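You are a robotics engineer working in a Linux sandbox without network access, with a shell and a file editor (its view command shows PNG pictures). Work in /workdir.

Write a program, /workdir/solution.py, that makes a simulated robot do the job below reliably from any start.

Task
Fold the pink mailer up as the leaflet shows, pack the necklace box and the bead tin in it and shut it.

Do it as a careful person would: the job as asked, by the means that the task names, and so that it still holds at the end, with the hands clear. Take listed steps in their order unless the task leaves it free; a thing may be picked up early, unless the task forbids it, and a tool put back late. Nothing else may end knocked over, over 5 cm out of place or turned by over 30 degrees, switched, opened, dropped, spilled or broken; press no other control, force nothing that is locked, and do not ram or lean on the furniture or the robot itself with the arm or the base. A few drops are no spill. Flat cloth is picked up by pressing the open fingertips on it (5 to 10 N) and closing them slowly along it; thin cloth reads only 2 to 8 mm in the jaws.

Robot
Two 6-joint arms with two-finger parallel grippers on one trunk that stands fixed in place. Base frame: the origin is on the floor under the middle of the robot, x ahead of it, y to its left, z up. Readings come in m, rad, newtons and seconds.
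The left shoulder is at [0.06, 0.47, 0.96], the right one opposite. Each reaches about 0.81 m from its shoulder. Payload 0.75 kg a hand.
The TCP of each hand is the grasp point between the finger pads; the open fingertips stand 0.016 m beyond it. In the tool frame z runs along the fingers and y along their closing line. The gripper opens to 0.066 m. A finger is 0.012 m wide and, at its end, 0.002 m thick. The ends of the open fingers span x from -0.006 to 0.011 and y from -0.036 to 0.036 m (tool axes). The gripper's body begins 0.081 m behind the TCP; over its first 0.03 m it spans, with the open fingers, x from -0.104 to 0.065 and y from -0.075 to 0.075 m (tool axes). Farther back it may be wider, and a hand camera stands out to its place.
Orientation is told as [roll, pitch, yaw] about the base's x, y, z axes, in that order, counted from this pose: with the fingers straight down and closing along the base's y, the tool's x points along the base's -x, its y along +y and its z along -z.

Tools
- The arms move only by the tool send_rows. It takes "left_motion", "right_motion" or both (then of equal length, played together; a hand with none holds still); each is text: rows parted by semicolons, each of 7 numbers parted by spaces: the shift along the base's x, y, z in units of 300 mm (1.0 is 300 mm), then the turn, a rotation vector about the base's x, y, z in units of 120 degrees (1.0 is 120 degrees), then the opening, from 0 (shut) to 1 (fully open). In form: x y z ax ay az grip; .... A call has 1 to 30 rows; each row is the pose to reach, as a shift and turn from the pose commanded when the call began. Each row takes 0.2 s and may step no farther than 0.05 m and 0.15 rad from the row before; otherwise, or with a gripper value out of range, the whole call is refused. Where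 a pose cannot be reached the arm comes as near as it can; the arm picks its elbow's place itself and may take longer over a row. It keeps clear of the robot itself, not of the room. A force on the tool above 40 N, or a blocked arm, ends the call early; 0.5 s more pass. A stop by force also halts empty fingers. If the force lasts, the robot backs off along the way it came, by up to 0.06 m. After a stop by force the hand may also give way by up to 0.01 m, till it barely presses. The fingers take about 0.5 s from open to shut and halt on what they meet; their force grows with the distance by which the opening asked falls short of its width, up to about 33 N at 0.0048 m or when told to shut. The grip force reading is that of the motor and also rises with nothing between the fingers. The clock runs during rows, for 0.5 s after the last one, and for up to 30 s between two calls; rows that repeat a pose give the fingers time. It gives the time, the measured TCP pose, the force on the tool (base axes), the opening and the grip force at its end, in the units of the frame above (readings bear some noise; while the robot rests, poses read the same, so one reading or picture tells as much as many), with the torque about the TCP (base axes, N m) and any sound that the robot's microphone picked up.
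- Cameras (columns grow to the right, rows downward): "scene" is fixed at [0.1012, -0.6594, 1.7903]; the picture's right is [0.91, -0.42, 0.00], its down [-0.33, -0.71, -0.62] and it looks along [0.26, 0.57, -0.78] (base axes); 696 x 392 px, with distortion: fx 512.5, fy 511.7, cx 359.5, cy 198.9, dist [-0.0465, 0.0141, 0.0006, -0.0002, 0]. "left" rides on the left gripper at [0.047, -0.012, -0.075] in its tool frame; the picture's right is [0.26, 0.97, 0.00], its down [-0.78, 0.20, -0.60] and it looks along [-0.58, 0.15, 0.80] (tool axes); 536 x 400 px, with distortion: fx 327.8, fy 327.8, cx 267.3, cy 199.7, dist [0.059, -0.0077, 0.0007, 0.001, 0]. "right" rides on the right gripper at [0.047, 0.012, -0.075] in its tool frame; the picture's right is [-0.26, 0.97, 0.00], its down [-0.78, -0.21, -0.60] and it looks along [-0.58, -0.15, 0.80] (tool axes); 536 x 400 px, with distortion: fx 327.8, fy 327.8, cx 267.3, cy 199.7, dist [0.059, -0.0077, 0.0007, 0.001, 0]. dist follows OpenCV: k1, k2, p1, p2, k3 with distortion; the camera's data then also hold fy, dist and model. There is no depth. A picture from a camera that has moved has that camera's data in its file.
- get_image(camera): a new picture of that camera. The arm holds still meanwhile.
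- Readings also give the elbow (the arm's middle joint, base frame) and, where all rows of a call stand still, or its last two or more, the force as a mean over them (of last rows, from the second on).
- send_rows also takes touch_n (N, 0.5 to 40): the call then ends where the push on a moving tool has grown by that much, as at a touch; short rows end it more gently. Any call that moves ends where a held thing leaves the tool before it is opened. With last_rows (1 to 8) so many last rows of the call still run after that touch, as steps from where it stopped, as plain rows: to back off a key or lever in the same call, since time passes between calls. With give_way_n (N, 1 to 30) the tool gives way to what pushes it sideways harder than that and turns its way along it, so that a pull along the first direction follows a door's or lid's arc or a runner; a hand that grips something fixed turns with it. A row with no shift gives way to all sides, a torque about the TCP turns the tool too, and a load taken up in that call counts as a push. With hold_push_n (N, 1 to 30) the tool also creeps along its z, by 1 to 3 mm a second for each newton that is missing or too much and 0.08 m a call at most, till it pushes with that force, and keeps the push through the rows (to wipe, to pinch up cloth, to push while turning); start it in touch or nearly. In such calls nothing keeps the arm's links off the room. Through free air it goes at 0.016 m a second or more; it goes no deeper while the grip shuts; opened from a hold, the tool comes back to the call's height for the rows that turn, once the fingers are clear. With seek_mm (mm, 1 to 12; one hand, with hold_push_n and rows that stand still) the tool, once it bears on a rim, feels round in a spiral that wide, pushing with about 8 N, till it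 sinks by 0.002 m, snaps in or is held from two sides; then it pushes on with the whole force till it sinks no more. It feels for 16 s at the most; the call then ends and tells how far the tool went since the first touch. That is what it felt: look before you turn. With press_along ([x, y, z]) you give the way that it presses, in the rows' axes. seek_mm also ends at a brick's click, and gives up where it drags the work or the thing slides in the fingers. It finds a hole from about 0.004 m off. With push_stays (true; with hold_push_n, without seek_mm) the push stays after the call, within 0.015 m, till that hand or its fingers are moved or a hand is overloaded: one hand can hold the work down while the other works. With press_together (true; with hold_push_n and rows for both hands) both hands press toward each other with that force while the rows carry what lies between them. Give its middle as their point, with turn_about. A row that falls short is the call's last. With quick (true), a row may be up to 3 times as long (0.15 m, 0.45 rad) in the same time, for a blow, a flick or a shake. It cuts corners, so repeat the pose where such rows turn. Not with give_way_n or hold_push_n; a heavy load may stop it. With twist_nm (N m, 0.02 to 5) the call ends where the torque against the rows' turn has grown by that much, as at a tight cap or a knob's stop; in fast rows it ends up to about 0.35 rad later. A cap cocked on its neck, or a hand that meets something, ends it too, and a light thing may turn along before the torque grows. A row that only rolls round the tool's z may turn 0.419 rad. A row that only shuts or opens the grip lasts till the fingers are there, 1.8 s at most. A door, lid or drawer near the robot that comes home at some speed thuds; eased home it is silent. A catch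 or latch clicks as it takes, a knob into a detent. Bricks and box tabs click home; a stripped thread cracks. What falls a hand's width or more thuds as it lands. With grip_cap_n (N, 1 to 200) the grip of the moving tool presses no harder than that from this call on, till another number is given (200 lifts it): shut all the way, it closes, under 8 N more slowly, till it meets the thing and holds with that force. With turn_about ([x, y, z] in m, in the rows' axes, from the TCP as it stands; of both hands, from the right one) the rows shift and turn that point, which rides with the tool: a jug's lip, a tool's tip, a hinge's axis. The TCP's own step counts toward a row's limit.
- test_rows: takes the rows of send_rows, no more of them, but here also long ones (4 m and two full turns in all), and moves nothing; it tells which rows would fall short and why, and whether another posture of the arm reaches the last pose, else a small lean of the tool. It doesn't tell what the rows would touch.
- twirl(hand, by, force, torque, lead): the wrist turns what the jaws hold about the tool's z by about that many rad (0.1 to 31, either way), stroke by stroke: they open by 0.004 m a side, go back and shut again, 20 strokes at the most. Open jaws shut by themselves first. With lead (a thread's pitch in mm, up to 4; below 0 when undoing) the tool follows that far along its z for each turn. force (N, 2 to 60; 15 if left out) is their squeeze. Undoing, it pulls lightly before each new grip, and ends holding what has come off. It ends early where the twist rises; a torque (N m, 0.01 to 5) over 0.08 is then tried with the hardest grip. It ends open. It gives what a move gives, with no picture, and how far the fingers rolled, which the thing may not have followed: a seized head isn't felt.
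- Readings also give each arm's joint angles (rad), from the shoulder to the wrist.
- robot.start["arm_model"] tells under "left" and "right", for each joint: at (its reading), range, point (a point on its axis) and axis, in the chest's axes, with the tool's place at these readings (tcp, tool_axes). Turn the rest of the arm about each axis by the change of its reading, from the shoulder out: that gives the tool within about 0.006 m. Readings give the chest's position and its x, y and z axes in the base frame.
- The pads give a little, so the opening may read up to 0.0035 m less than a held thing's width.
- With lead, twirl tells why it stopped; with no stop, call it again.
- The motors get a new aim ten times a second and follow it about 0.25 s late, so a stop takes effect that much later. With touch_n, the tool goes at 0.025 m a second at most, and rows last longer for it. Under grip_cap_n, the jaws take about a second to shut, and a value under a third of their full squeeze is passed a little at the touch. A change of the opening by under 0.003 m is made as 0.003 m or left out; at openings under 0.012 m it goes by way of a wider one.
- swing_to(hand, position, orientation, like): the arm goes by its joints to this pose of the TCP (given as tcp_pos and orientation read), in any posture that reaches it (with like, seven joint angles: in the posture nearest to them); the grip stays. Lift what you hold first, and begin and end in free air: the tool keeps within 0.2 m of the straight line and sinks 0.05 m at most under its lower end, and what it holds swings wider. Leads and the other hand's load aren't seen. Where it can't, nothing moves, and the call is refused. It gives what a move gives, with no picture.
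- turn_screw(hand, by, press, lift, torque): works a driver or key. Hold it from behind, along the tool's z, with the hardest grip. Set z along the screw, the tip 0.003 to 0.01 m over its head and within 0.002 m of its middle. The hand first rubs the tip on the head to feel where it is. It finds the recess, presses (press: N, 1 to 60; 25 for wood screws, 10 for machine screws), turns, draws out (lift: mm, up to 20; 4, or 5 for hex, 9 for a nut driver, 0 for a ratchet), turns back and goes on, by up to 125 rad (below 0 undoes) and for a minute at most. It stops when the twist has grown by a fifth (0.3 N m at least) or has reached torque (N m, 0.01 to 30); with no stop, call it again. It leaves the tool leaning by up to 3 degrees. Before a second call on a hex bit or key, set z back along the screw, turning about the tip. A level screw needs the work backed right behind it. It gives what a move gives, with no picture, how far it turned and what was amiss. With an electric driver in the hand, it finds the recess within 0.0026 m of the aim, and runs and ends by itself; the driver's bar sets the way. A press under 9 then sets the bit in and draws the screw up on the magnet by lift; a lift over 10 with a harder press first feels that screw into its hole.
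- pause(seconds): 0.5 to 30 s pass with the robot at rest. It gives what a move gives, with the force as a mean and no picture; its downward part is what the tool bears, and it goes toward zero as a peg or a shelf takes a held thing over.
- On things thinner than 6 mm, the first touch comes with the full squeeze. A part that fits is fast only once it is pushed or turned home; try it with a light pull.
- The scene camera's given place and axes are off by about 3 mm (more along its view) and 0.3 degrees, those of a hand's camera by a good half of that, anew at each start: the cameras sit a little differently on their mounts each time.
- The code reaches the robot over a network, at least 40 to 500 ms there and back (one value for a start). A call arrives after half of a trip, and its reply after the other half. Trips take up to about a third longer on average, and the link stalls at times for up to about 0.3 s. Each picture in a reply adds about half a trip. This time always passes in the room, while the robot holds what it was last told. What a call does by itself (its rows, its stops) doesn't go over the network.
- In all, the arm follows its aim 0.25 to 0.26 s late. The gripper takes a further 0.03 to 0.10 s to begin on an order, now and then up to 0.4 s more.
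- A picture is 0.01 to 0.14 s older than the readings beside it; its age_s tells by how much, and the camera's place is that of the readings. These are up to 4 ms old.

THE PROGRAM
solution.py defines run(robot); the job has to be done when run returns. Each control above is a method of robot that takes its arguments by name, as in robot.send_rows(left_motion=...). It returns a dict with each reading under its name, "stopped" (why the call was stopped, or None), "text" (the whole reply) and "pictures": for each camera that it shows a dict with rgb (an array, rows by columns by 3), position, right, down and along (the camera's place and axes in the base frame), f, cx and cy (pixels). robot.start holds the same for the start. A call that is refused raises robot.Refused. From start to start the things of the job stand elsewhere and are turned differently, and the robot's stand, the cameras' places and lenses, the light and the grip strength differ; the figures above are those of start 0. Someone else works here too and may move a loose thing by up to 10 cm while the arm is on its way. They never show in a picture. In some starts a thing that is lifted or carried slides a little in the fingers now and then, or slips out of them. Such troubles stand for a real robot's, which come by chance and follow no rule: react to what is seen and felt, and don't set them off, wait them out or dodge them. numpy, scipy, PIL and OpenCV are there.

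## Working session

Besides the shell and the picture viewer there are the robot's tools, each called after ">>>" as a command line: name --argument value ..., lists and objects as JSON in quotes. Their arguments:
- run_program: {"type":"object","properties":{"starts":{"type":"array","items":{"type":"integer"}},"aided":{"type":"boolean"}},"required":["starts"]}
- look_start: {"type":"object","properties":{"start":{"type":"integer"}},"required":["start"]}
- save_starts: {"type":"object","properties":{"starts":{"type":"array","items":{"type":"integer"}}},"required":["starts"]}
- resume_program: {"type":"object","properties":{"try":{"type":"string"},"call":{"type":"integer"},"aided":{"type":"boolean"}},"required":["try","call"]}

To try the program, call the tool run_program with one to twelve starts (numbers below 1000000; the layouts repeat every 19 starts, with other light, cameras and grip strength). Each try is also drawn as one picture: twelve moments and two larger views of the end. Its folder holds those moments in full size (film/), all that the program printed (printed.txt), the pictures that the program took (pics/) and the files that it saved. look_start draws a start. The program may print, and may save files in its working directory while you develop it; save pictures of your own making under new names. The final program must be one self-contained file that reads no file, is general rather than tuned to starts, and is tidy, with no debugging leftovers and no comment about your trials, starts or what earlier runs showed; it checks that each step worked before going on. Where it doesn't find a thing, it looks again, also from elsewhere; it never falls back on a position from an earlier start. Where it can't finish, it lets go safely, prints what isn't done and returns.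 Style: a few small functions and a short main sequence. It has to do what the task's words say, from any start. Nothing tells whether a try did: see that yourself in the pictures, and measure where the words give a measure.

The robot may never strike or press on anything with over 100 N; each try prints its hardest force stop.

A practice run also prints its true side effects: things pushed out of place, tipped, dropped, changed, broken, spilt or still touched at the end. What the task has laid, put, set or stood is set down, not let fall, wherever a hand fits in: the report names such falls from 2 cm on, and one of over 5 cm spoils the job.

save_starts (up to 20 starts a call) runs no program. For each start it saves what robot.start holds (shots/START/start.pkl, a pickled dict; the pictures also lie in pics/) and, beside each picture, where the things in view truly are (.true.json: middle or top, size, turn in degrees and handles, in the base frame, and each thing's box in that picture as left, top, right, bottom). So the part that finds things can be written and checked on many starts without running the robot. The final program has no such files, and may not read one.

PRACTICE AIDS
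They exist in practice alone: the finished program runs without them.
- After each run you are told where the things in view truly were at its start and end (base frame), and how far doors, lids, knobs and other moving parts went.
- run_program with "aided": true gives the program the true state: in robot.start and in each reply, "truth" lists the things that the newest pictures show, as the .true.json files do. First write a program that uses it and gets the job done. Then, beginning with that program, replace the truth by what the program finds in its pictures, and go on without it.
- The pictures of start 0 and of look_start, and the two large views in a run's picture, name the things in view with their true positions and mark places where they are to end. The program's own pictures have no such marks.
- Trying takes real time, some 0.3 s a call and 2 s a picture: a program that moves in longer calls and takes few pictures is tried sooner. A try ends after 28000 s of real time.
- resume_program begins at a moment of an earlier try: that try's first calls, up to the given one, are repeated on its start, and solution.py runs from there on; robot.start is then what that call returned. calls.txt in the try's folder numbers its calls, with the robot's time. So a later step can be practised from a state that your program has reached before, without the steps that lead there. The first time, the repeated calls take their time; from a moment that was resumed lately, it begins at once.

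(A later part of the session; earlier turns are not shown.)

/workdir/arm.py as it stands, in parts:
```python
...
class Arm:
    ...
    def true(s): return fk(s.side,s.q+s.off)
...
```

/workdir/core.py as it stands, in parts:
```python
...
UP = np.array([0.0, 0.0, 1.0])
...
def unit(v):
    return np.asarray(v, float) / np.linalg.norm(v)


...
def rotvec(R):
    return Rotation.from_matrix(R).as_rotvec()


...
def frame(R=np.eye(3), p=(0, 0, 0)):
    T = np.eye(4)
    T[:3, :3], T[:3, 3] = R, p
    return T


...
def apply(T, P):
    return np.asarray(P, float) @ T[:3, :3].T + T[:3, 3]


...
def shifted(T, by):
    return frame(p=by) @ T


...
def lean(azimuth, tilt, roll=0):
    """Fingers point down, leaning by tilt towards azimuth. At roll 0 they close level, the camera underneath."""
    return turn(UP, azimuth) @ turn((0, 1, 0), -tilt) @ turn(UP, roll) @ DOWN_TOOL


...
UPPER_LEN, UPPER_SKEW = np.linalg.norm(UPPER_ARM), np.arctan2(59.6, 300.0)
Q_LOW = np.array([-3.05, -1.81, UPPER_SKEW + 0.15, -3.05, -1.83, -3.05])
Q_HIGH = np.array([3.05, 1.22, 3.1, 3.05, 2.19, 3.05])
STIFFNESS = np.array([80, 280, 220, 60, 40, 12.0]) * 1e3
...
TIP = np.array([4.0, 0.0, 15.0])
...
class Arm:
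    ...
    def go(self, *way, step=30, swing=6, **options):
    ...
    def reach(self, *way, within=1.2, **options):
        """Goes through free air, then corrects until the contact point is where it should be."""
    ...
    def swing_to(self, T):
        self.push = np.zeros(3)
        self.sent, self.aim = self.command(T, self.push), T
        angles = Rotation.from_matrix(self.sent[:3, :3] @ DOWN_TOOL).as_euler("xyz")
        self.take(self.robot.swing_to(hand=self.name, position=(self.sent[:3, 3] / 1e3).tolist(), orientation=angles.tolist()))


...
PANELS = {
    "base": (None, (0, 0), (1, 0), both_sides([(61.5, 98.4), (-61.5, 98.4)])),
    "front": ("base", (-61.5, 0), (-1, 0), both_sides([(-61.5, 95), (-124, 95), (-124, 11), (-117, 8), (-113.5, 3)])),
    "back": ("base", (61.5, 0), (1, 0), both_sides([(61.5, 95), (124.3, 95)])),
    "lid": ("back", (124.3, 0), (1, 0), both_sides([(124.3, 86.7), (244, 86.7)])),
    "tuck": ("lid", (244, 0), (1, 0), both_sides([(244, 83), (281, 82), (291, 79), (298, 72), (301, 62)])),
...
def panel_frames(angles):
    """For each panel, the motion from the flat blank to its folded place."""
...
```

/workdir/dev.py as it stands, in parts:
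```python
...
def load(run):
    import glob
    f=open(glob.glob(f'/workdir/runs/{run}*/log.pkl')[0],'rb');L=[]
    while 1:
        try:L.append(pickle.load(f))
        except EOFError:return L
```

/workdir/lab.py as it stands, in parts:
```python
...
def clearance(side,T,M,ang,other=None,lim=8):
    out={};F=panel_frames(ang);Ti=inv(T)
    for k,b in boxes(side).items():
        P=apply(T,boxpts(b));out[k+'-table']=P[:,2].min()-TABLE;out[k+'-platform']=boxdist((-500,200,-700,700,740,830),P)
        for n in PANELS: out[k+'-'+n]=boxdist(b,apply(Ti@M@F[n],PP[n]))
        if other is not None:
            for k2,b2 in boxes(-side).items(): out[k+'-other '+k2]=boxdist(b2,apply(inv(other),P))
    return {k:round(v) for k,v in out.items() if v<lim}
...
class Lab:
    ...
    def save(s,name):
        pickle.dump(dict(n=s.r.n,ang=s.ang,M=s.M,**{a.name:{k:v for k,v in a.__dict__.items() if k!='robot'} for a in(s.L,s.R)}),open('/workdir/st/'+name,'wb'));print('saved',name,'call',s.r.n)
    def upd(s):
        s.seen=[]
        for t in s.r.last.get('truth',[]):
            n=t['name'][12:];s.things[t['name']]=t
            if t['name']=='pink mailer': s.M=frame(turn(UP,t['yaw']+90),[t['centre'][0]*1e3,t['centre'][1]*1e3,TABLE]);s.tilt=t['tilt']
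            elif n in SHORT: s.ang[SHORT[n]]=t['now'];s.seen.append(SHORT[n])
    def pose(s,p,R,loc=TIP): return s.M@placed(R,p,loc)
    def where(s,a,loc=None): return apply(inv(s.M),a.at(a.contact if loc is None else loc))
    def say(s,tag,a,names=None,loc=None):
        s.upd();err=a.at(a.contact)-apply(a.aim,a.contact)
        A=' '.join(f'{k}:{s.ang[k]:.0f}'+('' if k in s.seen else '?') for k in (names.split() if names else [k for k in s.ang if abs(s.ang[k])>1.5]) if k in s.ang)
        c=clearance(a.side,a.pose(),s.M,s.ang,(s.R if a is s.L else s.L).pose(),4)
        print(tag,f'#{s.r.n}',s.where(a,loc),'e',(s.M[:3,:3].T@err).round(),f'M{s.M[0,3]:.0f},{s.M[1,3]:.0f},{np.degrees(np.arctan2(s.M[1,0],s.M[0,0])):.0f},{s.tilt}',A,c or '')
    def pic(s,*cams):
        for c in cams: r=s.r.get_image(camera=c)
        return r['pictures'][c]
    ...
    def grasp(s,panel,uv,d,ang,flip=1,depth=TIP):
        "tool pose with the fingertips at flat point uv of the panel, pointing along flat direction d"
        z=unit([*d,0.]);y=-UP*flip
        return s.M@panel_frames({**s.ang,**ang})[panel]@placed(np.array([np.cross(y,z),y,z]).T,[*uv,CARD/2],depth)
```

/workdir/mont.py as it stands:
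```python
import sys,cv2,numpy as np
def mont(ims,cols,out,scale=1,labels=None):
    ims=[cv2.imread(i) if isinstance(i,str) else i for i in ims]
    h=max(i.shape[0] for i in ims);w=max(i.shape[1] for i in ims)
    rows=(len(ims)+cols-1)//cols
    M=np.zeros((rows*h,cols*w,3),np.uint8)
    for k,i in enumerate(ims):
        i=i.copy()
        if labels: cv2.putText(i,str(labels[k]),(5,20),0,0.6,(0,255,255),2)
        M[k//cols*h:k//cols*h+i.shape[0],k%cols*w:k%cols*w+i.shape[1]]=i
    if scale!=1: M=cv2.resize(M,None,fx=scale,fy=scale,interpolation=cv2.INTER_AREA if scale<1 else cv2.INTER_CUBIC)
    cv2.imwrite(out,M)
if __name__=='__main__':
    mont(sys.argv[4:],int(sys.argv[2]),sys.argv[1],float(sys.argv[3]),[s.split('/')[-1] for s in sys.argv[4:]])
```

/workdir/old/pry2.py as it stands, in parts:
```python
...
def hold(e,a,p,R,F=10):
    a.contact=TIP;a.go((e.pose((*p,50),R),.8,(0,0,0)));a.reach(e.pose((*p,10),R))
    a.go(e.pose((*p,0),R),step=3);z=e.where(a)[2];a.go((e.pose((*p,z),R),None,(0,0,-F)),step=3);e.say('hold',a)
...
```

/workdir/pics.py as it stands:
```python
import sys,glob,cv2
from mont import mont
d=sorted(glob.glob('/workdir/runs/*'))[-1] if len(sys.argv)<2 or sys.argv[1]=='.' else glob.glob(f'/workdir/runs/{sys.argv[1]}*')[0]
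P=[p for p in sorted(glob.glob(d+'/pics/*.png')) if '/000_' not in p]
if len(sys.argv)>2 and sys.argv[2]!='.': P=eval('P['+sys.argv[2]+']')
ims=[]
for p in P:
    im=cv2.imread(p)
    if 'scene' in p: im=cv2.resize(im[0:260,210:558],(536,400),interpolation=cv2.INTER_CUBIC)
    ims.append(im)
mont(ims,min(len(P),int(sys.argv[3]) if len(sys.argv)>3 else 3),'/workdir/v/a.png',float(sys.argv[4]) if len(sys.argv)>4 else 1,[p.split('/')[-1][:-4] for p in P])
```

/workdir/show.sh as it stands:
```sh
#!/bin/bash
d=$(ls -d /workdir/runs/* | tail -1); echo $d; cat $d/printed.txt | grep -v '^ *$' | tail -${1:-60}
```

>>> resume_program --try "017_start10" --call 55 --aided true

```text
start 10: the program ran to its end; ended at 188 s after 29 calls; force stops 0; side effects: order box is still touched; picture: runs/018_start10/film.png
truly, at the start (base frame, m): pink mailer middle [0.315, 0.112, 0.741], turned -89.0 degrees; necklace box middle [0.33, -0.316, 0.758], turned 129.0 degrees; pink mailer inside top [0.319, 0.112, 0.743], turned -89.0 degrees; bead tin middle [0.415, -0.257, 0.757], turned -55.0 degrees; pink mailer front wall middle [0.222, 0.11, 0.741], turned to 0.0 degrees (shut 90.0, open 0.0); pink mailer right outer wall middle [0.317, -0.018, 0.741], turned to 0.0 degrees (shut 90.0, open 0.0); pink mailer right front ear middle [0.226, -0.012, 0.741], turned to -0.0 degrees (shut 90.0, open 0.0); pink mailer right wall top middle [0.318, -0.052, 0.741], turned to 0.0 degrees (shut 90.0, open 0.0); pink mailer right inner wall middle [0.319, -0.087, 0.741], turned to 0.0 degrees (shut 90.0, open 0.0); pink mailer back wall middle [0.408, 0.114, 0.741], turned to -0.0 degrees (shut 90.0, open 0.0); pink mailer right back ear middle [0.409, -0.008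, 0.741], turned to 0.0 degrees (shut 90.0, open 0.0); blue bead board middle [0.362, -0.294, 0.744], turned 125.0 degrees; pink mailer left front ear middle [0.22, 0.233, 0.741], turned to -0.0 degrees (shut 90.0, open 0.0); pink mailer left outer wall middle [0.312, 0.242, 0.741], turned to 0.0 degrees (shut 90.0, open 0.0); pink mailer left back ear middle [0.404, 0.237, 0.741], turned to 0.0 degrees (shut 90.0, open 0.0); pink mailer left wall top middle [0.311, 0.277, 0.741], turned to 0.0 degrees (shut 90.0, open 0.0)
truly, at the end (base frame, m): pink mailer middle [0.315, 0.112, 0.741], turned -90.0 degrees; necklace box middle [0.33, -0.316, 0.758], turned 129.0 degrees; pink mailer inside top [0.319, 0.112, 0.743], turned -90.0 degrees; bead tin middle [0.415, -0.257, 0.757], turned -55.0 degrees; pink mailer left back ear middle [0.407, 0.206, 0.769], turned to 90.7 degrees (shut 90.0, open 0.0); pink mailer back wall middle [0.408, 0.112, 0.741], turned to 0.0 degrees (shut 90.0, open 0.0); pink mailer right outer wall middle [0.314, -0.018, 0.741], turned to 0.0 degrees (shut 90.0, open 0.0); pink mailer left outer wall middle [0.315, 0.242, 0.741], turned to 0.0 degrees (shut 90.0, open 0.0); pink mailer front wall middle [0.222, 0.112, 0.742], turned to 0.0 degrees (shut 90.0, open 0.0); pink mailer left lid wing middle [0.501, 0.222, 0.742], turned to 0.0 degrees (shut 90.0, open 0.0); pink mailer left wall top middle [0.316, 0.277, 0.742], turned to 0.0 degrees (shut 90.0, open 0.0); pink mailer right back ear middle [0.406, -0.011, 0.742], turned to 0.0 degrees (shut 90.0, open 0.0); pink mailer right wall top middle [0.314, -0.053, 0.742], turned to -0.0 degrees (shut 90.0, open 0.0); pink mailer left inner wall middle [0.316, 0.311, 0.742], turned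 to -0.0 degrees (shut 90.0, open 0.0); pink mailer right front ear middle [0.223, -0.01, 0.742], turned to 0.0 degrees (shut 90.0, open 0.0); pink mailer lid middle [0.499, 0.111, 0.741], turned to 0.0 degrees (shut 90.0, open 0.0)
truly, parts that move: pink mailer front wall turns from 90 (shut) to 0 (open) degrees: 0 at the start, 0 to 0 on the way, 0 at the end; pink mailer right outer wall turns from 90 (shut) to 0 (open) degrees: 0 at the start, 0 to 0 on the way, 0 at the end; pink mailer right front ear turns from 90 (shut) to 0 (open) degrees: -0 at the start, -0 to -0 on the way, 0 at the end; pink mailer right wall top turns from 90 (shut) to 0 (open) degrees: 0 at the start, 0 to 0 on the way, -0 at the end; pink mailer right inner wall turns from 90 (shut) to 0 (open) degrees: 0 at the start, 0 to 0 on the way, 0 at the end; pink mailer back wall turns from 90 (shut) to 0 (open) degrees: -0 at the start, -0 to -0 on the way, 0 at the end; pink mailer right back ear turns from 90 (shut) to 0 (open) degrees: 0 at the start, 0 to 0 on the way, 0 at the end; pink mailer left front ear turns from 90 (shut) to 0 (open) degrees: -0 at the start, -0 to -0 on the way, -0 at the end
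25 bent 31.6 back 0.0 rest 19.0 18.8 finger at 7.5 True 0
40 bent 43.5 back 0.0 rest 22.6 21.7 finger at 12.0 True 0
60 bent 62.1 back 0.0 rest 29.9 29.9 finger at 18.0 True 0
90 bent 91.5 back 0.0 rest 45.9 45.9 finger at 27.0 True 0
110 bent 109.7 back 0.0 rest 56.1 56.1 finger at 33.0 True 0
130 bent 128.7 back 0.0 rest 66.6 66.6 finger at 39.0 True 0
150 bent 148.3 back 0.0 rest 77.4 77.4 finger at 45.0 True 0
held 150.4 90.7
```

```bash
cd /workdir
cat > solution.py <<'E'
import sys;sys.path.insert(0,'/workdir')
from lab import *
def run(robot):
    e=Lab(robot,'b1');L,R=e.L,e.R
    def at(t,tilt=45,r=140,z=0): return e.pose(apply(panel_frames({'bearL':t})['bearL'],(85,r,z)),lean(-90,tilt,90),L.contact)
    L.reach(e.pose((85,162,8),lean(-90,45,90),L.contact));L.go(e.pose((85,160,0),lean(-90,45,90),L.contact),at(1),step=4)
    t0=3
    for t,w in((90,0),(90,0),(90,5),(90,15),(90,30),(90,90),(120,0),(120,10),(120,30),(120,120),(150,0),(150,30),(172,0),(172,30)):
        L.go(*[at(x) for x in np.linspace(t0,t,8)],step=10)
        while w>0: e.r.pause(seconds=min(w,30));w-=30
        e.upd();a=e.ang['bearL'];tt=e.r.last['time']
        t0=t*.35;L.go(*[at(x) for x in np.linspace(t,t0,8)],step=10);e.upd();a2=e.ang['bearL'];e.r.pause(seconds=20);e.upd()
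        print(t,tt,'bent',a,'rest',a2,e.ang['bearL'])
    e.pic('scene')
E
```

```text
(no output)
```

>>> resume_program --try "017_start10" --call 55 --aided true

```text
start 10: the program ran to its end; ended at 819 s after 62 calls; force stops 0; side effects: order box is still touched; picture: runs/019_start10/film.png
truly, at the start (base frame, m): pink mailer middle [0.315, 0.112, 0.741], turned -89.0 degrees; necklace box middle [0.33, -0.316, 0.758], turned 129.0 degrees; pink mailer inside top [0.319, 0.112, 0.743], turned -89.0 degrees; bead tin middle [0.415, -0.257, 0.757], turned -55.0 degrees; pink mailer front wall middle [0.222, 0.11, 0.741], turned to 0.0 degrees (shut 90.0, open 0.0); pink mailer right outer wall middle [0.317, -0.018, 0.741], turned to 0.0 degrees (shut 90.0, open 0.0); pink mailer right front ear middle [0.226, -0.012, 0.741], turned to -0.0 degrees (shut 90.0, open 0.0); pink mailer right wall top middle [0.318, -0.052, 0.741], turned to 0.0 degrees (shut 90.0, open 0.0); pink mailer right inner wall middle [0.319, -0.087, 0.741], turned to 0.0 degrees (shut 90.0, open 0.0); pink mailer back wall middle [0.408, 0.114, 0.741], turned to -0.0 degrees (shut 90.0, open 0.0); pink mailer right back ear middle [0.409, -0.008, 0.741], turned to 0.0 degrees (shut 90.0, open 0.0); blue bead board middle [0.362, -0.294, 0.744], turned 125.0 degrees; pink mailer left front ear middle [0.22, 0.233, 0.741], turned to -0.0 degrees (shut 90.0, open 0.0); pink mailer left outer wall middle [0.312, 0.242, 0.741], turned to 0.0 degrees (shut 90.0, open 0.0); pink mailer left back ear middle [0.404, 0.237, 0.741], turned to 0.0 degrees (shut 90.0, open 0.0); pink mailer left wall top middle [0.311, 0.277, 0.741], turned to 0.0 degrees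 (shut 90.0, open 0.0)
truly, at the end (base frame, m): pink mailer middle [0.314, 0.112, 0.741], turned -90.0 degrees; necklace box middle [0.33, -0.316, 0.758], turned 129.0 degrees; pink mailer inside top [0.318, 0.112, 0.743], turned -90.0 degrees; bead tin middle [0.415, -0.257, 0.757], turned -55.0 degrees; pink mailer left back ear middle [0.407, 0.2, 0.768], turned to 102.9 degrees (shut 90.0, open 0.0); pink mailer back wall middle [0.408, 0.112, 0.741], turned to 0.0 degrees (shut 90.0, open 0.0); pink mailer right outer wall middle [0.314, -0.018, 0.741], turned to 0.0 degrees (shut 90.0, open 0.0); pink mailer front wall middle [0.222, 0.113, 0.742], turned to -0.0 degrees (shut 90.0, open 0.0); pink mailer left outer wall middle [0.315, 0.242, 0.741], turned to 0.0 degrees (shut 90.0, open 0.0); pink mailer right back ear middle [0.405, -0.011, 0.741], turned to 0.0 degrees (shut 90.0, open 0.0); pink mailer left lid wing middle [0.501, 0.221, 0.741], turned to 0.0 degrees (shut 90.0, open 0.0); pink mailer left wall top middle [0.316, 0.277, 0.741], turned to -0.0 degrees (shut 90.0, open 0.0); pink mailer right wall top middle [0.313, -0.053, 0.742], turned to -0.0 degrees (shut 90.0, open 0.0); pink mailer right front ear middle [0.222, -0.009, 0.741], turned to -0.0 degrees (shut 90.0, open 0.0); pink mailer left inner wall middle [0.316, 0.311, 0.742], turned to 0.0 degrees (shut 90.0, open 0.0); pink mailer lid middle [0.499, 0.111, 0.741], turned to -0.0 degrees (shut 90.0, open 0.0)
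truly, parts that move: pink mailer front wall turns from 90 (shut) to 0 (open) degrees: 0 at the start, 0 to 0 on the way, -0 at the end; pink mailer right outer wall turns from 90 (shut) to 0 (open) degrees: 0 at the start, 0 to 0 on the way, 0 at the end; pink mailer right front ear turns from 90 (shut) to 0 (open) degrees: -0 at the start, -0 to -0 on the way, -0 at the end; pink mailer right wall top turns from 90 (shut) to 0 (open) degrees: 0 at the start, 0 to 0 on the way, -0 at the end; pink mailer right inner wall turns from 90 (shut) to 0 (open) degrees: 0 at the start, 0 to 0 on the way, 0 at the end; pink mailer back wall turns from 90 (shut) to 0 (open) degrees: -0 at the start, -0 to -0 on the way, 0 at the end; pink mailer right back ear turns from 90 (shut) to 0 (open) degrees: 0 at the start, 0 to 0 on the way, 0 at the end; pink mailer left front ear turns from 90 (shut) to 0 (open) degrees: -0 at the start, -0 to -0 on the way, -0 at the end
90 74.7 bent 90.1 rest 45.0 45.0
90 100.6 bent 92.5 rest 48.2 48.2
90 132.3 bent 93.1 rest 53.4 53.4
90 174.1 bent 93.9 rest 54.4 54.4
90 230.8 bent 96.1 rest 55.9 55.9
90 349.3 bent 97.2 rest 56.6 56.6
120 375.4 bent 119.6 rest 62.7 62.7
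120 412.1 bent 121.6 rest 71.6 71.6
120 468.8 bent 122.9 rest 72.6 72.6
120 618.2 bent 125.4 rest 74.3 74.3
150 645.5 bent 149.8 rest 81.3 81.3
150 705.0 bent 151.9 rest 91.0 91.0
172 733.7 bent 170.7 rest 96.3 96.3
172 793.3 bent 170.9 rest 102.9 102.9
```

```bash
cd /workdir
cat top.py; python3 - <<'E'
import json,pickle,numpy as np
for s in range(19):
    T={}
    for c in('scene','left','right'):
        for t in json.load(open(f'shots/{s}/pics/000_{c}.true.json'))['things']: T[t['name']]=t
    f=lambda n:(' '.join(f'{x*1e3:5.0f}' for x in T[n]['centre'][:2])+f" {(T[n]['yaw']+(90 if 'mailer' in n else 0)):5.0f}") if n in T else '       -       '
    print(f'{s:2}',f('pink mailer'),'|',f('necklace box'),'|',f('bead tin'),'|',f('blue bead board'),[k for k in T if 'mailer' not in k and k not in('necklace box','bead tin','blue bead board')])
E
```

```text
from rect import *
from mont import mont
out=[]
for s in range(19):
    d=pickle.load(open(f'shots/{s}/start.pkl','rb'));cam=d['pictures']['scene']
    x,y=np.meshgrid(np.arange(.95,.1,-.0028),np.arange(.65,-.5,-.0028),indexing='ij')
    p=proj(cam,np.stack([x,y,0*x+.742],-1)).astype('f4');im=cv2.remap(cam['rgb'][...,::-1].copy(),p[...,0],p[...,1],cv2.INTER_LINEAR)
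    f=lambda x,y:(int((.65-y)/.0028),int((.95-x)/.0028))
    for x in (.2,.4,.6,.8): cv2.line(im,f(x,.65),f(x,-.5),(0,255,0))
    for y in (.4,.2,0,-.2): cv2.line(im,f(.1,y),f(.95,y),(0,255,0) if y else (0,0,255))
    cv2.circle(im,f(.06,-.47),int(.7/.0028),(255,0,0))
    T={}
    for c in ('scene','left','right'):
        for t in json.load(open(f'shots/{s}/pics/000_{c}.true.json'))['things']: T[t['name']]=t
    for n in('blue bead board','necklace box','bead tin'):
        if n in T:
            t=T[n];b=cv2.boxPoints((t['centre'][:2],t['size'][:2],t['yaw']));cv2.polylines(im,[np.array([f(*q) for q in b])],True,(0,255,255))
    out.append(im)
mont(out,5,'v/a.png',1,list(range(19)))
 0   366   199    15 |   470  -211   -78 |   367  -226    98 |        -        []
 1   449   229    33 |   509  -102   -93 |   406   -91    83 |   469   -98   -97 []
 2   378   106    23 |   356  -250  -136 |   289  -171    40 |   331  -220  -140 []
 3   347   247    27 |   288  -218   179 |   296  -114    -5 |   291  -178   175 []
 4   329   156    21 |   384  -235   -36 |   317  -315   140 |   358  -266   -40 []
 5   392   225    30 |   436  -261  -157 |   401  -162    19 |   423  -223  -161 []
 6   372   179     9 |   436  -223   153 |   489  -134   -31 |        -        []
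 7   361   230    28 |   309  -244   180 |   317  -140    -4 |   312  -204   176 []
 8   336   216    -8 |   394  -185   -18 |   355  -282   158 |   379  -223   -22 []
 9   315   224    23 |   333  -182    12 |   348  -285  -172 |   339  -222     8 []
10   315   112     1 |   330  -316   129 |   415  -257   -55 |   362  -294   125 []
11   421   281     3 |   316  -211   169 |   343  -110   -15 |   327  -172   165 []
12   364   176    27 |   347  -132   -18 |   307  -228   158 |   331  -169   -22 []
13   346   279    18 |   443   -30   -57 |   352   -80   119 |        -        []
14   342   220     6 |   402  -172    28 |   445  -267  -156 |   419  -209    24 []
15   445   271    21 |   559  -135   -74 |   457  -157   102 |        -        []
16   334   113    -3 |   400  -348  -141 |   341  -262    35 |        -        []
17   361   235    -4 |   425  -119   -70 |   325  -148   106 |   387  -130   -74 []
18   323   196    20 |   390  -205   -62 |   295  -248   114 |   353  -222   -66 []
```

```bash
cd /workdir && cat > solution.py <<'E'
import sys;sys.path.insert(0,'/workdir')
from lab import *
def run(robot):
    e=Lab(robot);L,R=e.L,e.R
    L.swing_to(frame(lean(0,0),(330,250,860)))
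    def test(T):
        r=robot.test_rows(left_motion=' '.join(f'{v:.5f}' for v in [*(T[:3,3]-L.sent[:3,3])/300,*rotvec(T[:3,:3]@L.sent[:3,:3].T)/np.radians(120),1]));return r['text']
    for O,n in((lean(0,0),'cam to robot'),(lean(179,0),'d405 to robot'),(lean(0,18,90),'pry')):
        for x in(300,280,260,240,220,200):
            t=test(frame(O,(x,250,756)));print(n,x,t[:170].replace('\n','|'))
    L.swing_to(frame(lean(0,0),(200,200,1000)));e.pic('left')
    L.go(frame(lean(-90,20),(200,200,930)));e.pic('left')
    L.swing_to(frame(lean(-20,30),(520,200,950)));e.pic('left')
E
```

```text
(no output)
```

>>> run_program --starts '[10]' --aided true

```text
start 10: the program ran to its end; ended at 18 s after 25 calls; force stops 0; side effects: none; picture: runs/020_start10/film.png
truly, at the start (base frame, m): pink mailer middle [0.315, 0.112, 0.741], turned -89.0 degrees; necklace box middle [0.33, -0.316, 0.758], turned 129.0 degrees; pink mailer inside top [0.319, 0.112, 0.743], turned -89.0 degrees; bead tin middle [0.415, -0.257, 0.757], turned -55.0 degrees; pink mailer front wall middle [0.222, 0.11, 0.741], turned to 0.0 degrees (shut 90.0, open 0.0); pink mailer right outer wall middle [0.317, -0.018, 0.741], turned to 0.0 degrees (shut 90.0, open 0.0); pink mailer right front ear middle [0.226, -0.012, 0.741], turned to -0.0 degrees (shut 90.0, open 0.0); pink mailer right wall top middle [0.318, -0.052, 0.741], turned to 0.0 degrees (shut 90.0, open 0.0); pink mailer right inner wall middle [0.319, -0.087, 0.741], turned to 0.0 degrees (shut 90.0, open 0.0); pink mailer back wall middle [0.408, 0.114, 0.741], turned to -0.0 degrees (shut 90.0, open 0.0); pink mailer right back ear middle [0.409, -0.008, 0.741], turned to 0.0 degrees (shut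 90.0, open 0.0); blue bead board middle [0.362, -0.294, 0.744], turned 125.0 degrees; pink mailer left front ear middle [0.22, 0.233, 0.741], turned to -0.0 degrees (shut 90.0, open 0.0); pink mailer left outer wall middle [0.312, 0.242, 0.741], turned to 0.0 degrees (shut 90.0, open 0.0); pink mailer left back ear middle [0.404, 0.237, 0.741], turned to 0.0 degrees (shut 90.0, open 0.0); pink mailer left wall top middle [0.311, 0.277, 0.741], turned to 0.0 degrees (shut 90.0, open 0.0)
truly, at the end (base frame, m): pink mailer middle [0.315, 0.112, 0.741], turned -89.0 degrees; necklace box middle [0.33, -0.316, 0.758], turned 129.0 degrees; pink mailer inside top [0.319, 0.112, 0.743], turned -89.0 degrees; bead tin middle [0.415, -0.257, 0.757], turned -55.0 degrees; pink mailer left lid wing middle [0.498, 0.227, 0.741], turned to 0.0 degrees (shut 90.0, open 0.0); pink mailer lid middle [0.499, 0.116, 0.741], turned to -0.0 degrees (shut 90.0, open 0.0); pink mailer tuck flap middle [0.587, 0.118, 0.741], turned to -0.0 degrees (shut 90.0, open 0.0); pink mailer left back ear middle [0.404, 0.237, 0.741], turned to 0.0 degrees (shut 90.0, open 0.0); pink mailer back wall middle [0.408, 0.114, 0.741], turned to -0.0 degrees (shut 90.0, open 0.0); pink mailer right lid wing middle [0.502, 0.006, 0.741], turned to 0.0 degrees (shut 90.0, open 0.0); leaflet middle [0.765, 0.086, 0.873], turned -82.0 degrees; pink mailer left outer wall middle [0.312, 0.242, 0.741], turned to 0.0 degrees (shut 90.0, open 0.0); pink mailer left wall top middle [0.311, 0.277, 0.741], turned to 0.0 degrees (shut 90.0, open 0.0); pink mailer left inner wall middle [0.31, 0.311, 0.741], turned to 0.0 degrees (shut 90.0, open 0.0); pink mailer right back ear middle [0.409, -0.008, 0.741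], turned to 0.0 degrees (shut 90.0, open 0.0); pink mailer right inner wall middle [0.319, -0.087, 0.741], turned to 0.0 degrees (shut 90.0, open 0.0)
truly, parts that move: pink mailer front wall turns from 90 (shut) to 0 (open) degrees: 0 at the start, 0 to 0 on the way, 0 at the end; pink mailer right outer wall turns from 90 (shut) to 0 (open) degrees: 0 at the start, 0 to 0 on the way, 0 at the end; pink mailer right front ear turns from 90 (shut) to 0 (open) degrees: -0 at the start, -0 to -0 on the way, -0 at the end; pink mailer right wall top turns from 90 (shut) to 0 (open) degrees: 0 at the start, 0 to 0 on the way, 0 at the end; pink mailer right inner wall turns from 90 (shut) to 0 (open) degrees: 0 at the start, 0 to 0 on the way, 0 at the end; pink mailer back wall turns from 90 (shut) to 0 (open) degrees: -0 at the start, -0 to -0 on the way, -0 at the end; pink mailer right back ear turns from 90 (shut) to 0 (open) degrees: 0 at the start, 0 to 0 on the way, 0 at the end; pink mailer left front ear turns from 90 (shut) to 0 (open) degrees: -0 at the start, -0 to -0 on the way, -0 at the end
fall short: row 1 (row 1: the arm would meet the robot's body; short by 0.015 m and 0.0 rad; no clear posture reaches the last pose from here; it does wit
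cam to robot 200 left hand would fall short: row 1 (row 1: the arm would meet the robot's body; short by 0.018 m and 0.0 rad; no clear posture reaches the last pose from here; it does wit
d405 to robot 300 left hand would fall short: row 1 (row 1: joint 6 at its end (1 is at the shoulder); short by 0.029 m and 0.768 rad; another posture of the arm reaches the last pose)
d405 to robot 280 left hand would fall short: row 1 (row 1: joint 6 at its end (1 is at the shoulder); short by 0.033 m and 0.803 rad; another posture of the arm reaches the last pose)
d405 to robot 260 left hand would fall short: row 1 (row 1: joint 6 at its end (1 is at the shoulder); short by 0.037 m and 0.855 rad; another posture of the arm reaches the last pose)
d405 to robot 240 left hand would fall short: row 1 (row 1: joint 6 at its end (1 is at the shoulder); short by 0.042 m and 0.89 rad; another posture of the arm reaches the last pose)
d405 to robot 220 left hand would fall short: row 1 (row 1: joint 6 at its end (1 is at the shoulder); short by 0.047 m and 0.908 rad; another posture of the arm reaches the last pose)
d405 to robot 200 left hand would fall short: row 1 (row 1: joint 6 at its end (1 is at the shoulder); short by 0.054 m and 0.942 rad; no clear posture reaches the last pose from here; it 
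pry 300 left hand would fall short: row 1 (row 1: joint 6 at its end (1 is at the shoulder); short by 0.007 m and 0.07 rad; another posture of the arm reaches the last pose)
pry 280 left hand would fall short: row 1 (row 1: joint 6 at its end (1 is at the shoulder); short by 0.01 m and 0.122 rad; another posture of the arm reaches the last pose)
pry 260 left hand would fall short: row 1 (row 1: the arm would meet the robot's body; short by 0.023 m and 0.279 rad; no clear posture reaches the last pose from here; it does w
pry 240 left hand would fall short: row 1 (row 1: the arm would meet the robot's body; short by 0.038 m and 0.419 rad; no clear posture reaches the last pose from here; it does w
pry 220 left hand would fall short: row 1 (row 1: the arm would meet the robot's body; short by 0.047 m and 0.471 rad; no clear posture reaches the last pose from here)
pry 200 left hand would fall short: row 1 (row 1: the arm would meet the robot's body; short by 0.067 m and 0.611 rad; no clear posture reaches the last pose from here)
```

```bash
cd /workdir && ./show.sh 20 | cut -c1-200; python3 pics.py . . 3 1
```

```text
/workdir/runs/020_start10
cam to robot 300 every row is in reach
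cam to robot 280 every row is in reach
cam to robot 260 every row is in reach
cam to robot 240 every row is in reach
cam to robot 220 left hand would fall short: row 1 (row 1: the arm would meet the robot's body; short by 0.015 m and 0.0 rad; no clear posture reaches the last pose from here; it does wit
cam to robot 200 left hand would fall short: row 1 (row 1: the arm would meet the robot's body; short by 0.018 m and 0.0 rad; no clear posture reaches the last pose from here; it does wit
d405 to robot 300 left hand would fall short: row 1 (row 1: joint 6 at its end (1 is at the shoulder); short by 0.029 m and 0.768 rad; another posture of the arm reaches the last pose)
d405 to robot 280 left hand would fall short: row 1 (row 1: joint 6 at its end (1 is at the shoulder); short by 0.033 m and 0.803 rad; another posture of the arm reaches the last pose)
d405 to robot 260 left hand would fall short: row 1 (row 1: joint 6 at its end (1 is at the shoulder); short by 0.037 m and 0.855 rad; another posture of the arm reaches the last pose)
d405 to robot 240 left hand would fall short: row 1 (row 1: joint 6 at its end (1 is at the shoulder); short by 0.042 m and 0.89 rad; another posture of the arm reaches the last pose)
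d405 to robot 220 left hand would fall short: row 1 (row 1: joint 6 at its end (1 is at the shoulder); short by 0.047 m and 0.908 rad; another posture of the arm reaches the last pose)
d405 to robot 200 left hand would fall short: row 1 (row 1: joint 6 at its end (1 is at the shoulder); short by 0.054 m and 0.942 rad; no clear posture reaches the last pose from here; it 
pry 300 left hand would fall short: row 1 (row 1: joint 6 at its end (1 is at the shoulder); short by 0.007 m and 0.07 rad; another posture of the arm reaches the last pose)
pry 280 left hand would fall short: row 1 (row 1: joint 6 at its end (1 is at the shoulder); short by 0.01 m and 0.122 rad; another posture of the arm reaches the last pose)
pry 260 left hand would fall short: row 1 (row 1: the arm would meet the robot's body; short by 0.023 m and 0.279 rad; no clear posture reaches the last pose from here; it does w
pry 240 left hand would fall short: row 1 (row 1: the arm would meet the robot's body; short by 0.038 m and 0.419 rad; no clear posture reaches the last pose from here; it does w
pry 220 left hand would fall short: row 1 (row 1: the arm would meet the robot's body; short by 0.047 m and 0.471 rad; no clear posture reaches the last pose from here)
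pry 200 left hand would fall short: row 1 (row 1: the arm would meet the robot's body; short by 0.067 m and 0.611 rad; no clear posture reaches the last pose from here)
```

View /workdir/v/a.png

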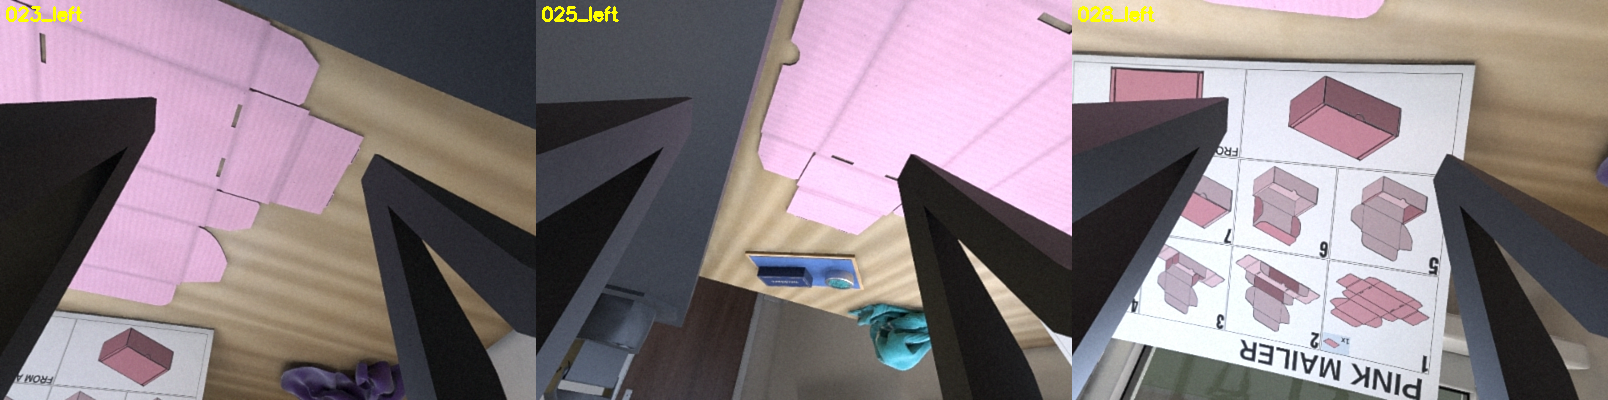

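```bash
cd /workdir && sed -i 's/Q_LOW = np.array(\[-3.05, -1.81, UPPER_SKEW + 0.15, -3.05, -1.83, -3.05\])/Q_LOW = np.array([-2.95, -1.75, UPPER_SKEW + 0.15, -2.95, -1.75, -2.9])/; s/Q_HIGH = np.array(\[3.05, 1.22, 3.1, 3.05, 2.19, 3.05\])/Q_HIGH = np.array([2.95, 1.18, 3.0, 2.95, 2.1, 2.9])/' core.py && cat > solution.py <<'E'
import sys;sys.path.insert(0,'/workdir')
from lab import *
def run(robot):
    e=Lab(robot);L,R=e.L,e.R
    print(robot.start['arm_model']['left']['range'],robot.start['arm_model']['left']['at'])
    def ok(T):
        r=robot.test_rows(left_motion=' '.join(f'{v:.5f}' for v in [*(T[:3,3]-L.sent[:3,3])/300,*rotvec(T[:3,:3]@L.sent[:3,:3].T)/np.radians(120),1]));return 'every row' in r['text']
    def bis(f,good,bad):
        for _ in range(6):
            m=(good+bad)/2
            if ok(f(m)): good=m
            else: bad=m
        return round(good)
    for O,n in((lean(0,0),'cam'),(lean(-90,0),'rail'),(lean(-170,0),'d405'),(lean(0,30),'cam30'),(lean(0,18,-90),'pry18')):
        L.swing_to(frame(O,(330,150,860)))
        print(n,[(z,bis(lambda x:frame(O,(x,150,z)),310,150)) for z in(756,775,800)])
    O=lean(0,0);L.swing_to(frame(O,(330,150,900)));print('top',bis(lambda z:frame(O,(120,150,z)),900,800))
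E
```

```text
(no output)
```

>>> run_program --starts '[10]'

```text
start 10: the program ran to its end; ended at 52 s after 102 calls; force stops 0; side effects: none; picture: runs/021_start10/film.png
truly, at the start (base frame, m): pink mailer middle [0.315, 0.112, 0.741], turned -89.0 degrees; necklace box middle [0.33, -0.316, 0.758], turned 129.0 degrees; pink mailer inside top [0.319, 0.112, 0.743], turned -89.0 degrees; bead tin middle [0.415, -0.257, 0.757], turned -55.0 degrees; pink mailer front wall middle [0.222, 0.11, 0.741], turned to 0.0 degrees (shut 90.0, open 0.0); pink mailer right outer wall middle [0.317, -0.018, 0.741], turned to 0.0 degrees (shut 90.0, open 0.0); pink mailer right front ear middle [0.226, -0.012, 0.741], turned to -0.0 degrees (shut 90.0, open 0.0); pink mailer right wall top middle [0.318, -0.052, 0.741], turned to 0.0 degrees (shut 90.0, open 0.0); pink mailer right inner wall middle [0.319, -0.087, 0.741], turned to 0.0 degrees (shut 90.0, open 0.0); pink mailer back wall middle [0.408, 0.114, 0.741], turned to -0.0 degrees (shut 90.0, open 0.0); pink mailer right back ear middle [0.409, -0.008, 0.741], turned to 0.0 degrees (shut 90.0, open 0.0); blue bead board middle [0.362, -0.294, 0.744], turned 125.0 degrees; pink mailer left front ear middle [0.22, 0.233, 0.741], turned to -0.0 degrees (shut 90.0, open 0.0); pink mailer left outer wall middle [0.312, 0.242, 0.741], turned to 0.0 degrees (shut 90.0, open 0.0); pink mailer left back ear middle [0.404, 0.237, 0.741], turned to 0.0 degrees (shut 90.0, open 0.0); pink mailer left wall top middle [0.311, 0.277, 0.741], turned to 0.0 degrees (shut 90.0, open 0.0)
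truly, at the end (base frame, m): pink mailer middle [0.315, 0.112, 0.741], turned -89.0 degrees; necklace box middle [0.33, -0.316, 0.758], turned 129.0 degrees; pink mailer inside top [0.319, 0.112, 0.743], turned -89.0 degrees; bead tin middle [0.415, -0.257, 0.757], turned -55.0 degrees; pink mailer back wall middle [0.408, 0.114, 0.741], turned to -0.0 degrees (shut 90.0, open 0.0); pink mailer left outer wall middle [0.312, 0.242, 0.741], turned to 0.0 degrees (shut 90.0, open 0.0); pink mailer left back ear middle [0.404, 0.237, 0.741], turned to 0.0 degrees (shut 90.0, open 0.0); pink mailer front wall middle [0.222, 0.11, 0.741], turned to 0.0 degrees (shut 90.0, open 0.0); pink mailer left wall top middle [0.311, 0.277, 0.741], turned to 0.0 degrees (shut 90.0, open 0.0); pink mailer left front ear middle [0.22, 0.233, 0.741], turned to -0.0 degrees (shut 90.0, open 0.0); pink mailer left inner wall middle [0.31, 0.311, 0.741], turned to 0.0 degrees (shut 90.0, open 0.0); pink mailer right outer wall middle [0.317, -0.018, 0.741], turned to 0.0 degrees (shut 90.0, open 0.0); pink mailer lid middle [0.499, 0.116, 0.741], turned to -0.0 degrees (shut 90.0, open 0.0); pink mailer right back ear middle [0.409, -0.008, 0.741], turned to 0.0 degrees (shut 90.0, open 0.0); pink mailer left lid wing middle [0.498, 0.227, 0.741], turned to 0.0 degrees (shut 90.0, open 0.0); pink mailer right front ear middle [0.226, -0.012, 0.741], turned to -0.0 degrees (shut 90.0, open 0.0)
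truly, parts that move: pink mailer front wall turns from 90 (shut) to 0 (open) degrees: 0 at the start, 0 to 0 on the way, 0 at the end; pink mailer right outer wall turns from 90 (shut) to 0 (open) degrees: 0 at the start, 0 to 0 on the way, 0 at the end; pink mailer right front ear turns from 90 (shut) to 0 (open) degrees: -0 at the start, -0 to -0 on the way, -0 at the end; pink mailer right wall top turns from 90 (shut) to 0 (open) degrees: 0 at the start, 0 to 0 on the way, 0 at the end; pink mailer right inner wall turns from 90 (shut) to 0 (open) degrees: 0 at the start, 0 to 0 on the way, 0 at the end; pink mailer back wall turns from 90 (shut) to 0 (open) degrees: -0 at the start, -0 to -0 on the way, -0 at the end; pink mailer right back ear turns from 90 (shut) to 0 (open) degrees: 0 at the start, 0 to 0 on the way, 0 at the end; pink mailer left front ear turns from 90 (shut) to 0 (open) degrees: -0 at the start, -0 to -0 on the way, -0 at the end
[[-3.05433, 3.05433], [-1.81514, 1.22173], [0.0, 0.0], [0.03491, 3.10669], [-3.05433, 3.05433], [-1.8326, 2.19911], [-3.05433, 3.05433]] [1.06692, 0.37141, 0.0, 1.12207, 0.00279, 1.6708, 1.06116]
cam [(756, 238), (775, 205), (800, 195)]
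rail [(756, 255), (775, 238), (800, 232)]
d405 [(756, 212), (775, 212), (800, 208)]
cam30 [(756, 275), (775, 275), (800, 262)]
pry18 [(756, 280), (775, 278), (800, 252)]
top 855
```

```bash
cd /workdir
sed -i 's/(-500,200,-700,700,740,830)/(-500,178,-700,700,740,839)/' lab.py
cat > ops.py <<'E'
from lab import *
def hold(e,a,p,R,F=10,grip=.9):
    a.contact=TIP;a.go((e.pose((*p,50),R),grip,(0,0,0)));a.reach(e.pose((*p,10),R))
    a.go(e.pose((*p,-1),R),step=3);z=e.where(a)[2];a.go((e.pose((*p,z),R),None,(0,0,-F)),step=3);e.say('hold',a)
def unhold(e,a,up=60):
    a.go((a.aim,None,(0,0,0)),shifted(a.aim,(0,0,up)))
def pry(e,a,panel,uv,to,tilt=18,flip=1,pre=4,watch=''):
    _,h,d,_=PANELS[panel];d=np.array([*d,0.]);az=np.degrees(np.arctan2(-d[1],-d[0]));O=lean(az,tilt,90*flip);a.contact=loc=np.array((4,33*flip,15.))
    P=lambda s,z:e.pose(np.r_[uv,z]+d*s,O,loc);watch=watch or panel
    a.reach((P(10,30),1,(0,0,0)),P(8,6))
    a.go(P(8,-5),step=3);z0=e.where(a)[2]
    a.reach(P(8,z0+.8),within=.5)
    a.go(P(-pre,z0+.8),step=2);e.say('push',a,watch)
    def arc(t,pre): return e.pose(apply(panel_frames(to(t))[panel],np.r_[uv,.8]-pre*d)+z0*UP,O,loc)
    a.go(*[arc(t,pre) for t in np.linspace(0,1,9)[1:]],step=3);e.say('lift',a,watch)
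    return P,z0
E
cat > solution.py <<'E'
import sys;sys.path.insert(0,'/workdir')
from ops import *
def run(robot):
    e=Lab(robot,'b0');L,R=e.L,e.R
    hold(e,R,(25,-195),lean(90,30))
    pry(e,L,'bearL',(85,152),lambda t:dict(bearL=45*t),watch='bearL back')
    L.go(shifted(L.aim,e.M[:3,1]*25),step=6);e.say('off',L,'bearL back');L.contact=TIP
    G=lambda W,E,back=0:e.grasp('bearL',np.array((98,127))+back*unit((1,1)),(-1,-1),dict(back=W,bearL=E,lid=0),flip=1)
    L.go((shifted(L.aim,(0,0,40)),.7));L.reach(shifted(G(0,45),e.M[:3,1]*35+e.M[:3,0]*10));e.say('pre',L,'bearL back')
    L.go(G(0,45),step=6);e.say('in',L,'bearL back');L.go((L.aim,0));e.say('shut',L,'bearL back');print(L.gap);e.pic('scene');e.save('c1')
    for W,E in((30,35),(60,15),(85,0),(110,-15),(135,-30),(150,-35)):
        L.go(G(W,E),step=10);e.say((W,E),L,'bearL bearR back lid outerL')
    e.pic('scene');e.r.pause(seconds=10);e.say('held',L,'bearL back lid')
    L.go(G(135,-30),G(110,-15),G(85,0),step=10);e.say('back',L,'bearL back lid')
    L.go((L.aim,.7));L.go(G(85,0,50));e.pic('scene');e.say('free',L,'bearL back lid')
E
```

```text
(no output)
```

>>> resume_program --try "015_start10" --call 17 --aided true

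```text
start 10: the program ran to its end; ended at 87 s after 36 calls; force stops 0; side effects: order box right inner is still touched; picture: runs/022_start10/film.png
truly, at the start (base frame, m): pink mailer middle [0.315, 0.112, 0.741], turned -89.0 degrees; necklace box middle [0.33, -0.316, 0.758], turned 129.0 degrees; pink mailer inside top [0.319, 0.112, 0.743], turned -89.0 degrees; bead tin middle [0.415, -0.257, 0.757], turned -55.0 degrees; pink mailer front wall middle [0.222, 0.11, 0.741], turned to 0.0 degrees (shut 90.0, open 0.0); pink mailer right outer wall middle [0.317, -0.018, 0.741], turned to 0.0 degrees (shut 90.0, open 0.0); pink mailer right front ear middle [0.226, -0.012, 0.741], turned to -0.0 degrees (shut 90.0, open 0.0); pink mailer right wall top middle [0.318, -0.052, 0.741], turned to 0.0 degrees (shut 90.0, open 0.0); pink mailer right inner wall middle [0.319, -0.087, 0.741], turned to 0.0 degrees (shut 90.0, open 0.0); pink mailer back wall middle [0.408, 0.114, 0.741], turned to -0.0 degrees (shut 90.0, open 0.0); pink mailer right back ear middle [0.409, -0.008, 0.741], turned to 0.0 degrees (shut 90.0, open 0.0); blue bead board middle [0.362, -0.294, 0.744], turned 125.0 degrees; pink mailer left front ear middle [0.22, 0.233, 0.741], turned to -0.0 degrees (shut 90.0, open 0.0); pink mailer left outer wall middle [0.312, 0.242, 0.741], turned to 0.0 degrees (shut 90.0, open 0.0); pink mailer left back ear middle [0.404, 0.237, 0.741], turned to 0.0 degrees (shut 90.0, open 0.0); pink mailer left wall top middle [0.311, 0.277, 0.741], turned to 0.0 degrees (shut 90.0, open 0.0)
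truly, at the end (base frame, m): pink mailer middle [0.298, 0.111, 0.742], turned -86.0 degrees; necklace box middle [0.33, -0.316, 0.758], turned 129.0 degrees; pink mailer inside top [0.302, 0.111, 0.743], turned -86.0 degrees; bead tin middle [0.415, -0.257, 0.757], turned -55.0 degrees; pink mailer right inner wall middle [0.313, -0.088, 0.741], turned to 0.0 degrees (shut 90.0, open 0.0); pink mailer right wall top middle [0.311, -0.054, 0.741], turned to -0.0 degrees (shut 90.0, open 0.0); pink mailer left lid wing middle [0.438, 0.232, 0.83], turned to 0.0 degrees (shut 90.0, open 0.0); pink mailer right outer wall middle [0.308, -0.019, 0.742], turned to 0.0 degrees (shut 90.0, open 0.0); pink mailer left back ear middle [0.371, 0.239, 0.764], turned to 2.5 degrees (shut 90.0, open 0.0); pink mailer right back ear middle [0.39, -0.005, 0.763], turned to 0.4 degrees (shut 90.0, open 0.0); pink mailer right front ear middle [0.216, -0.018, 0.742], turned to 1.4 degrees (shut 90.0, open 0.0); pink mailer left wall top middle [0.286, 0.275, 0.742], turned to 0.2 degrees (shut 90.0, open 0.0); pink mailer left inner wall middle [0.284, 0.309, 0.742], turned to 0.2 degrees (shut 90.0, open 0.0); pink mailer left outer wall middle [0.289, 0.24, 0.742], turned to 0.4 degrees (shut 90.0, open 0.0); pink mailer right lid wing middle [0.454, 0.012, 0.83], turned to 0.5 degrees (shut 90.0, open 0.0); pink mailer lid middle [0.445, 0.122, 0.83], turned to -0.1 degrees (shut 90.0, open 0.0)
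truly, parts that move: pink mailer front wall turns from 90 (shut) to 0 (open) degrees: 0 at the start, 0 to 0 on the way, 0 at the end; pink mailer right outer wall turns from 90 (shut) to 0 (open) degrees: 0 at the start, -5.2 to 0.7 on the way, 0 at the end; pink mailer right front ear turns from 90 (shut) to 0 (open) degrees: -0 at the start, -0 to 1.4 on the way, 1.4 at the end; pink mailer right wall top turns from 90 (shut) to 0 (open) degrees: 0 at the start, -0.1 to 3.9 on the way, -0 at the end; pink mailer right inner wall turns from 90 (shut) to 0 (open) degrees: 0 at the start, 0 to 5.3 on the way, 0 at the end; pink mailer back wall turns from 90 (shut) to 0 (open) degrees: -0 at the start, -0.1 to 106.3 on the way, 45.9 at the end; pink mailer right back ear turns from 90 (shut) to 0 (open) degrees: 0 at the start, 0 to 0.4 on the way, 0.4 at the end; pink mailer left front ear turns from 90 (shut) to 0 (open) degrees: -0 at the start, -0 to -0 on the way, 0 at the end
hold #24 [  26.3 -195.2    6. ] e [ 0. -0. -0.] M314,112,1,0  
push #32 [ 88.4 154.4  -1.5] e [ 2.  5. -0.] M313,111,1,0 bearL:-0 back:0 
lift #33 [ 88.6 140.3  36.1] e [ 4.  6. -0.] M313,110,1,0 bearL:41 back:0 
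off #34 [ 83.6 156.9  36. ] e [-0. -2. -0.] M314,110,1,0 bearL:16 back:-0 
pre #38 [110.1 152.3  24.2] e [ 1. -0.  0.] M313,110,1,0 bearL:16 back:0 {'rail-table': -1}
in #39 [ 96.1 120.   21.4] e [-2.  2. -3.] M313,110,1,0 bearL:22 back:0 {'rail-table': -3, 'd405-table': 2}
shut #40 [ 95.3 117.7  22.4] e [-3.  0. -2.] M313,110,1,1 bearL:44 back:-0 {'rail-table': -3, 'd405-table': 3}
2.0
saved c1 call 41
(30, 35) #42 [ 85.  120.5  32.6] e [-4.  1. -3.] M310,110,2,1 bearL:34 bearR:0 back:28 lid:0 outerL:-0 
(60, 15) #43 [ 75.2 125.8  34.2] e [-5.  1. -3.] M305,110,3,1 bearL:14 bearR:0 back:57 lid:0 outerL:-0 
(85, 0) #44 [ 68.4 127.   34.4] e [-3.  1. -3.] M300,110,4,0 bearL:-1 bearR:0 back:82 lid:0? outerL:-0 
(110, -15) #45 [ 62.3 125.8  36.2] e [-1.  1. -2.] M296,110,5,0 bearL:-14 bearR:0 back:105 lid:0? outerL:-0 
!! 46 ['left hand out of reach, approached as far as the arm can: row 1 (row 1: joint 6 at its end (1 is at the shoulder); short by 0.004 m and 0.07']
(135, -30) #46 [ 62.  125.4  37.6] e [15.  3. -1.] M296,110,5,1 bearL:-15 bearR:0 back:105 lid:0? outerL:-0 
!! 47 ['left hand out of reach, approached as far as the arm can: row 1 (row 1: joint 6 at its end (1 is at the shoulder); short by 0.01 m and 0.07 ']
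(150, -35) #47 [ 61.8 125.3  37.9] e [23.  4.  2.] M296,110,5,1 bearL:-15 bearR:0 back:106 lid:0? outerL:-0 
held #49 [ 62.8 125.2  37.9] e [23.  4.  2.] M295,110,5,1 bearL:-15 back:106 lid:0? 
back #50 [ 83.8 124.1  52.9] e [25. -4. 15.] M299,110,4,4 bearL:7 back:45 lid:0 
free #53 [104.8 161.9  90. ] e [36.  1. 17.] M298,111,4,0 bearL:2 back:45? lid:-0
```

```bash
cd /workdir && python3 pics.py . 1: 3 1
```

```text
(no output)
```

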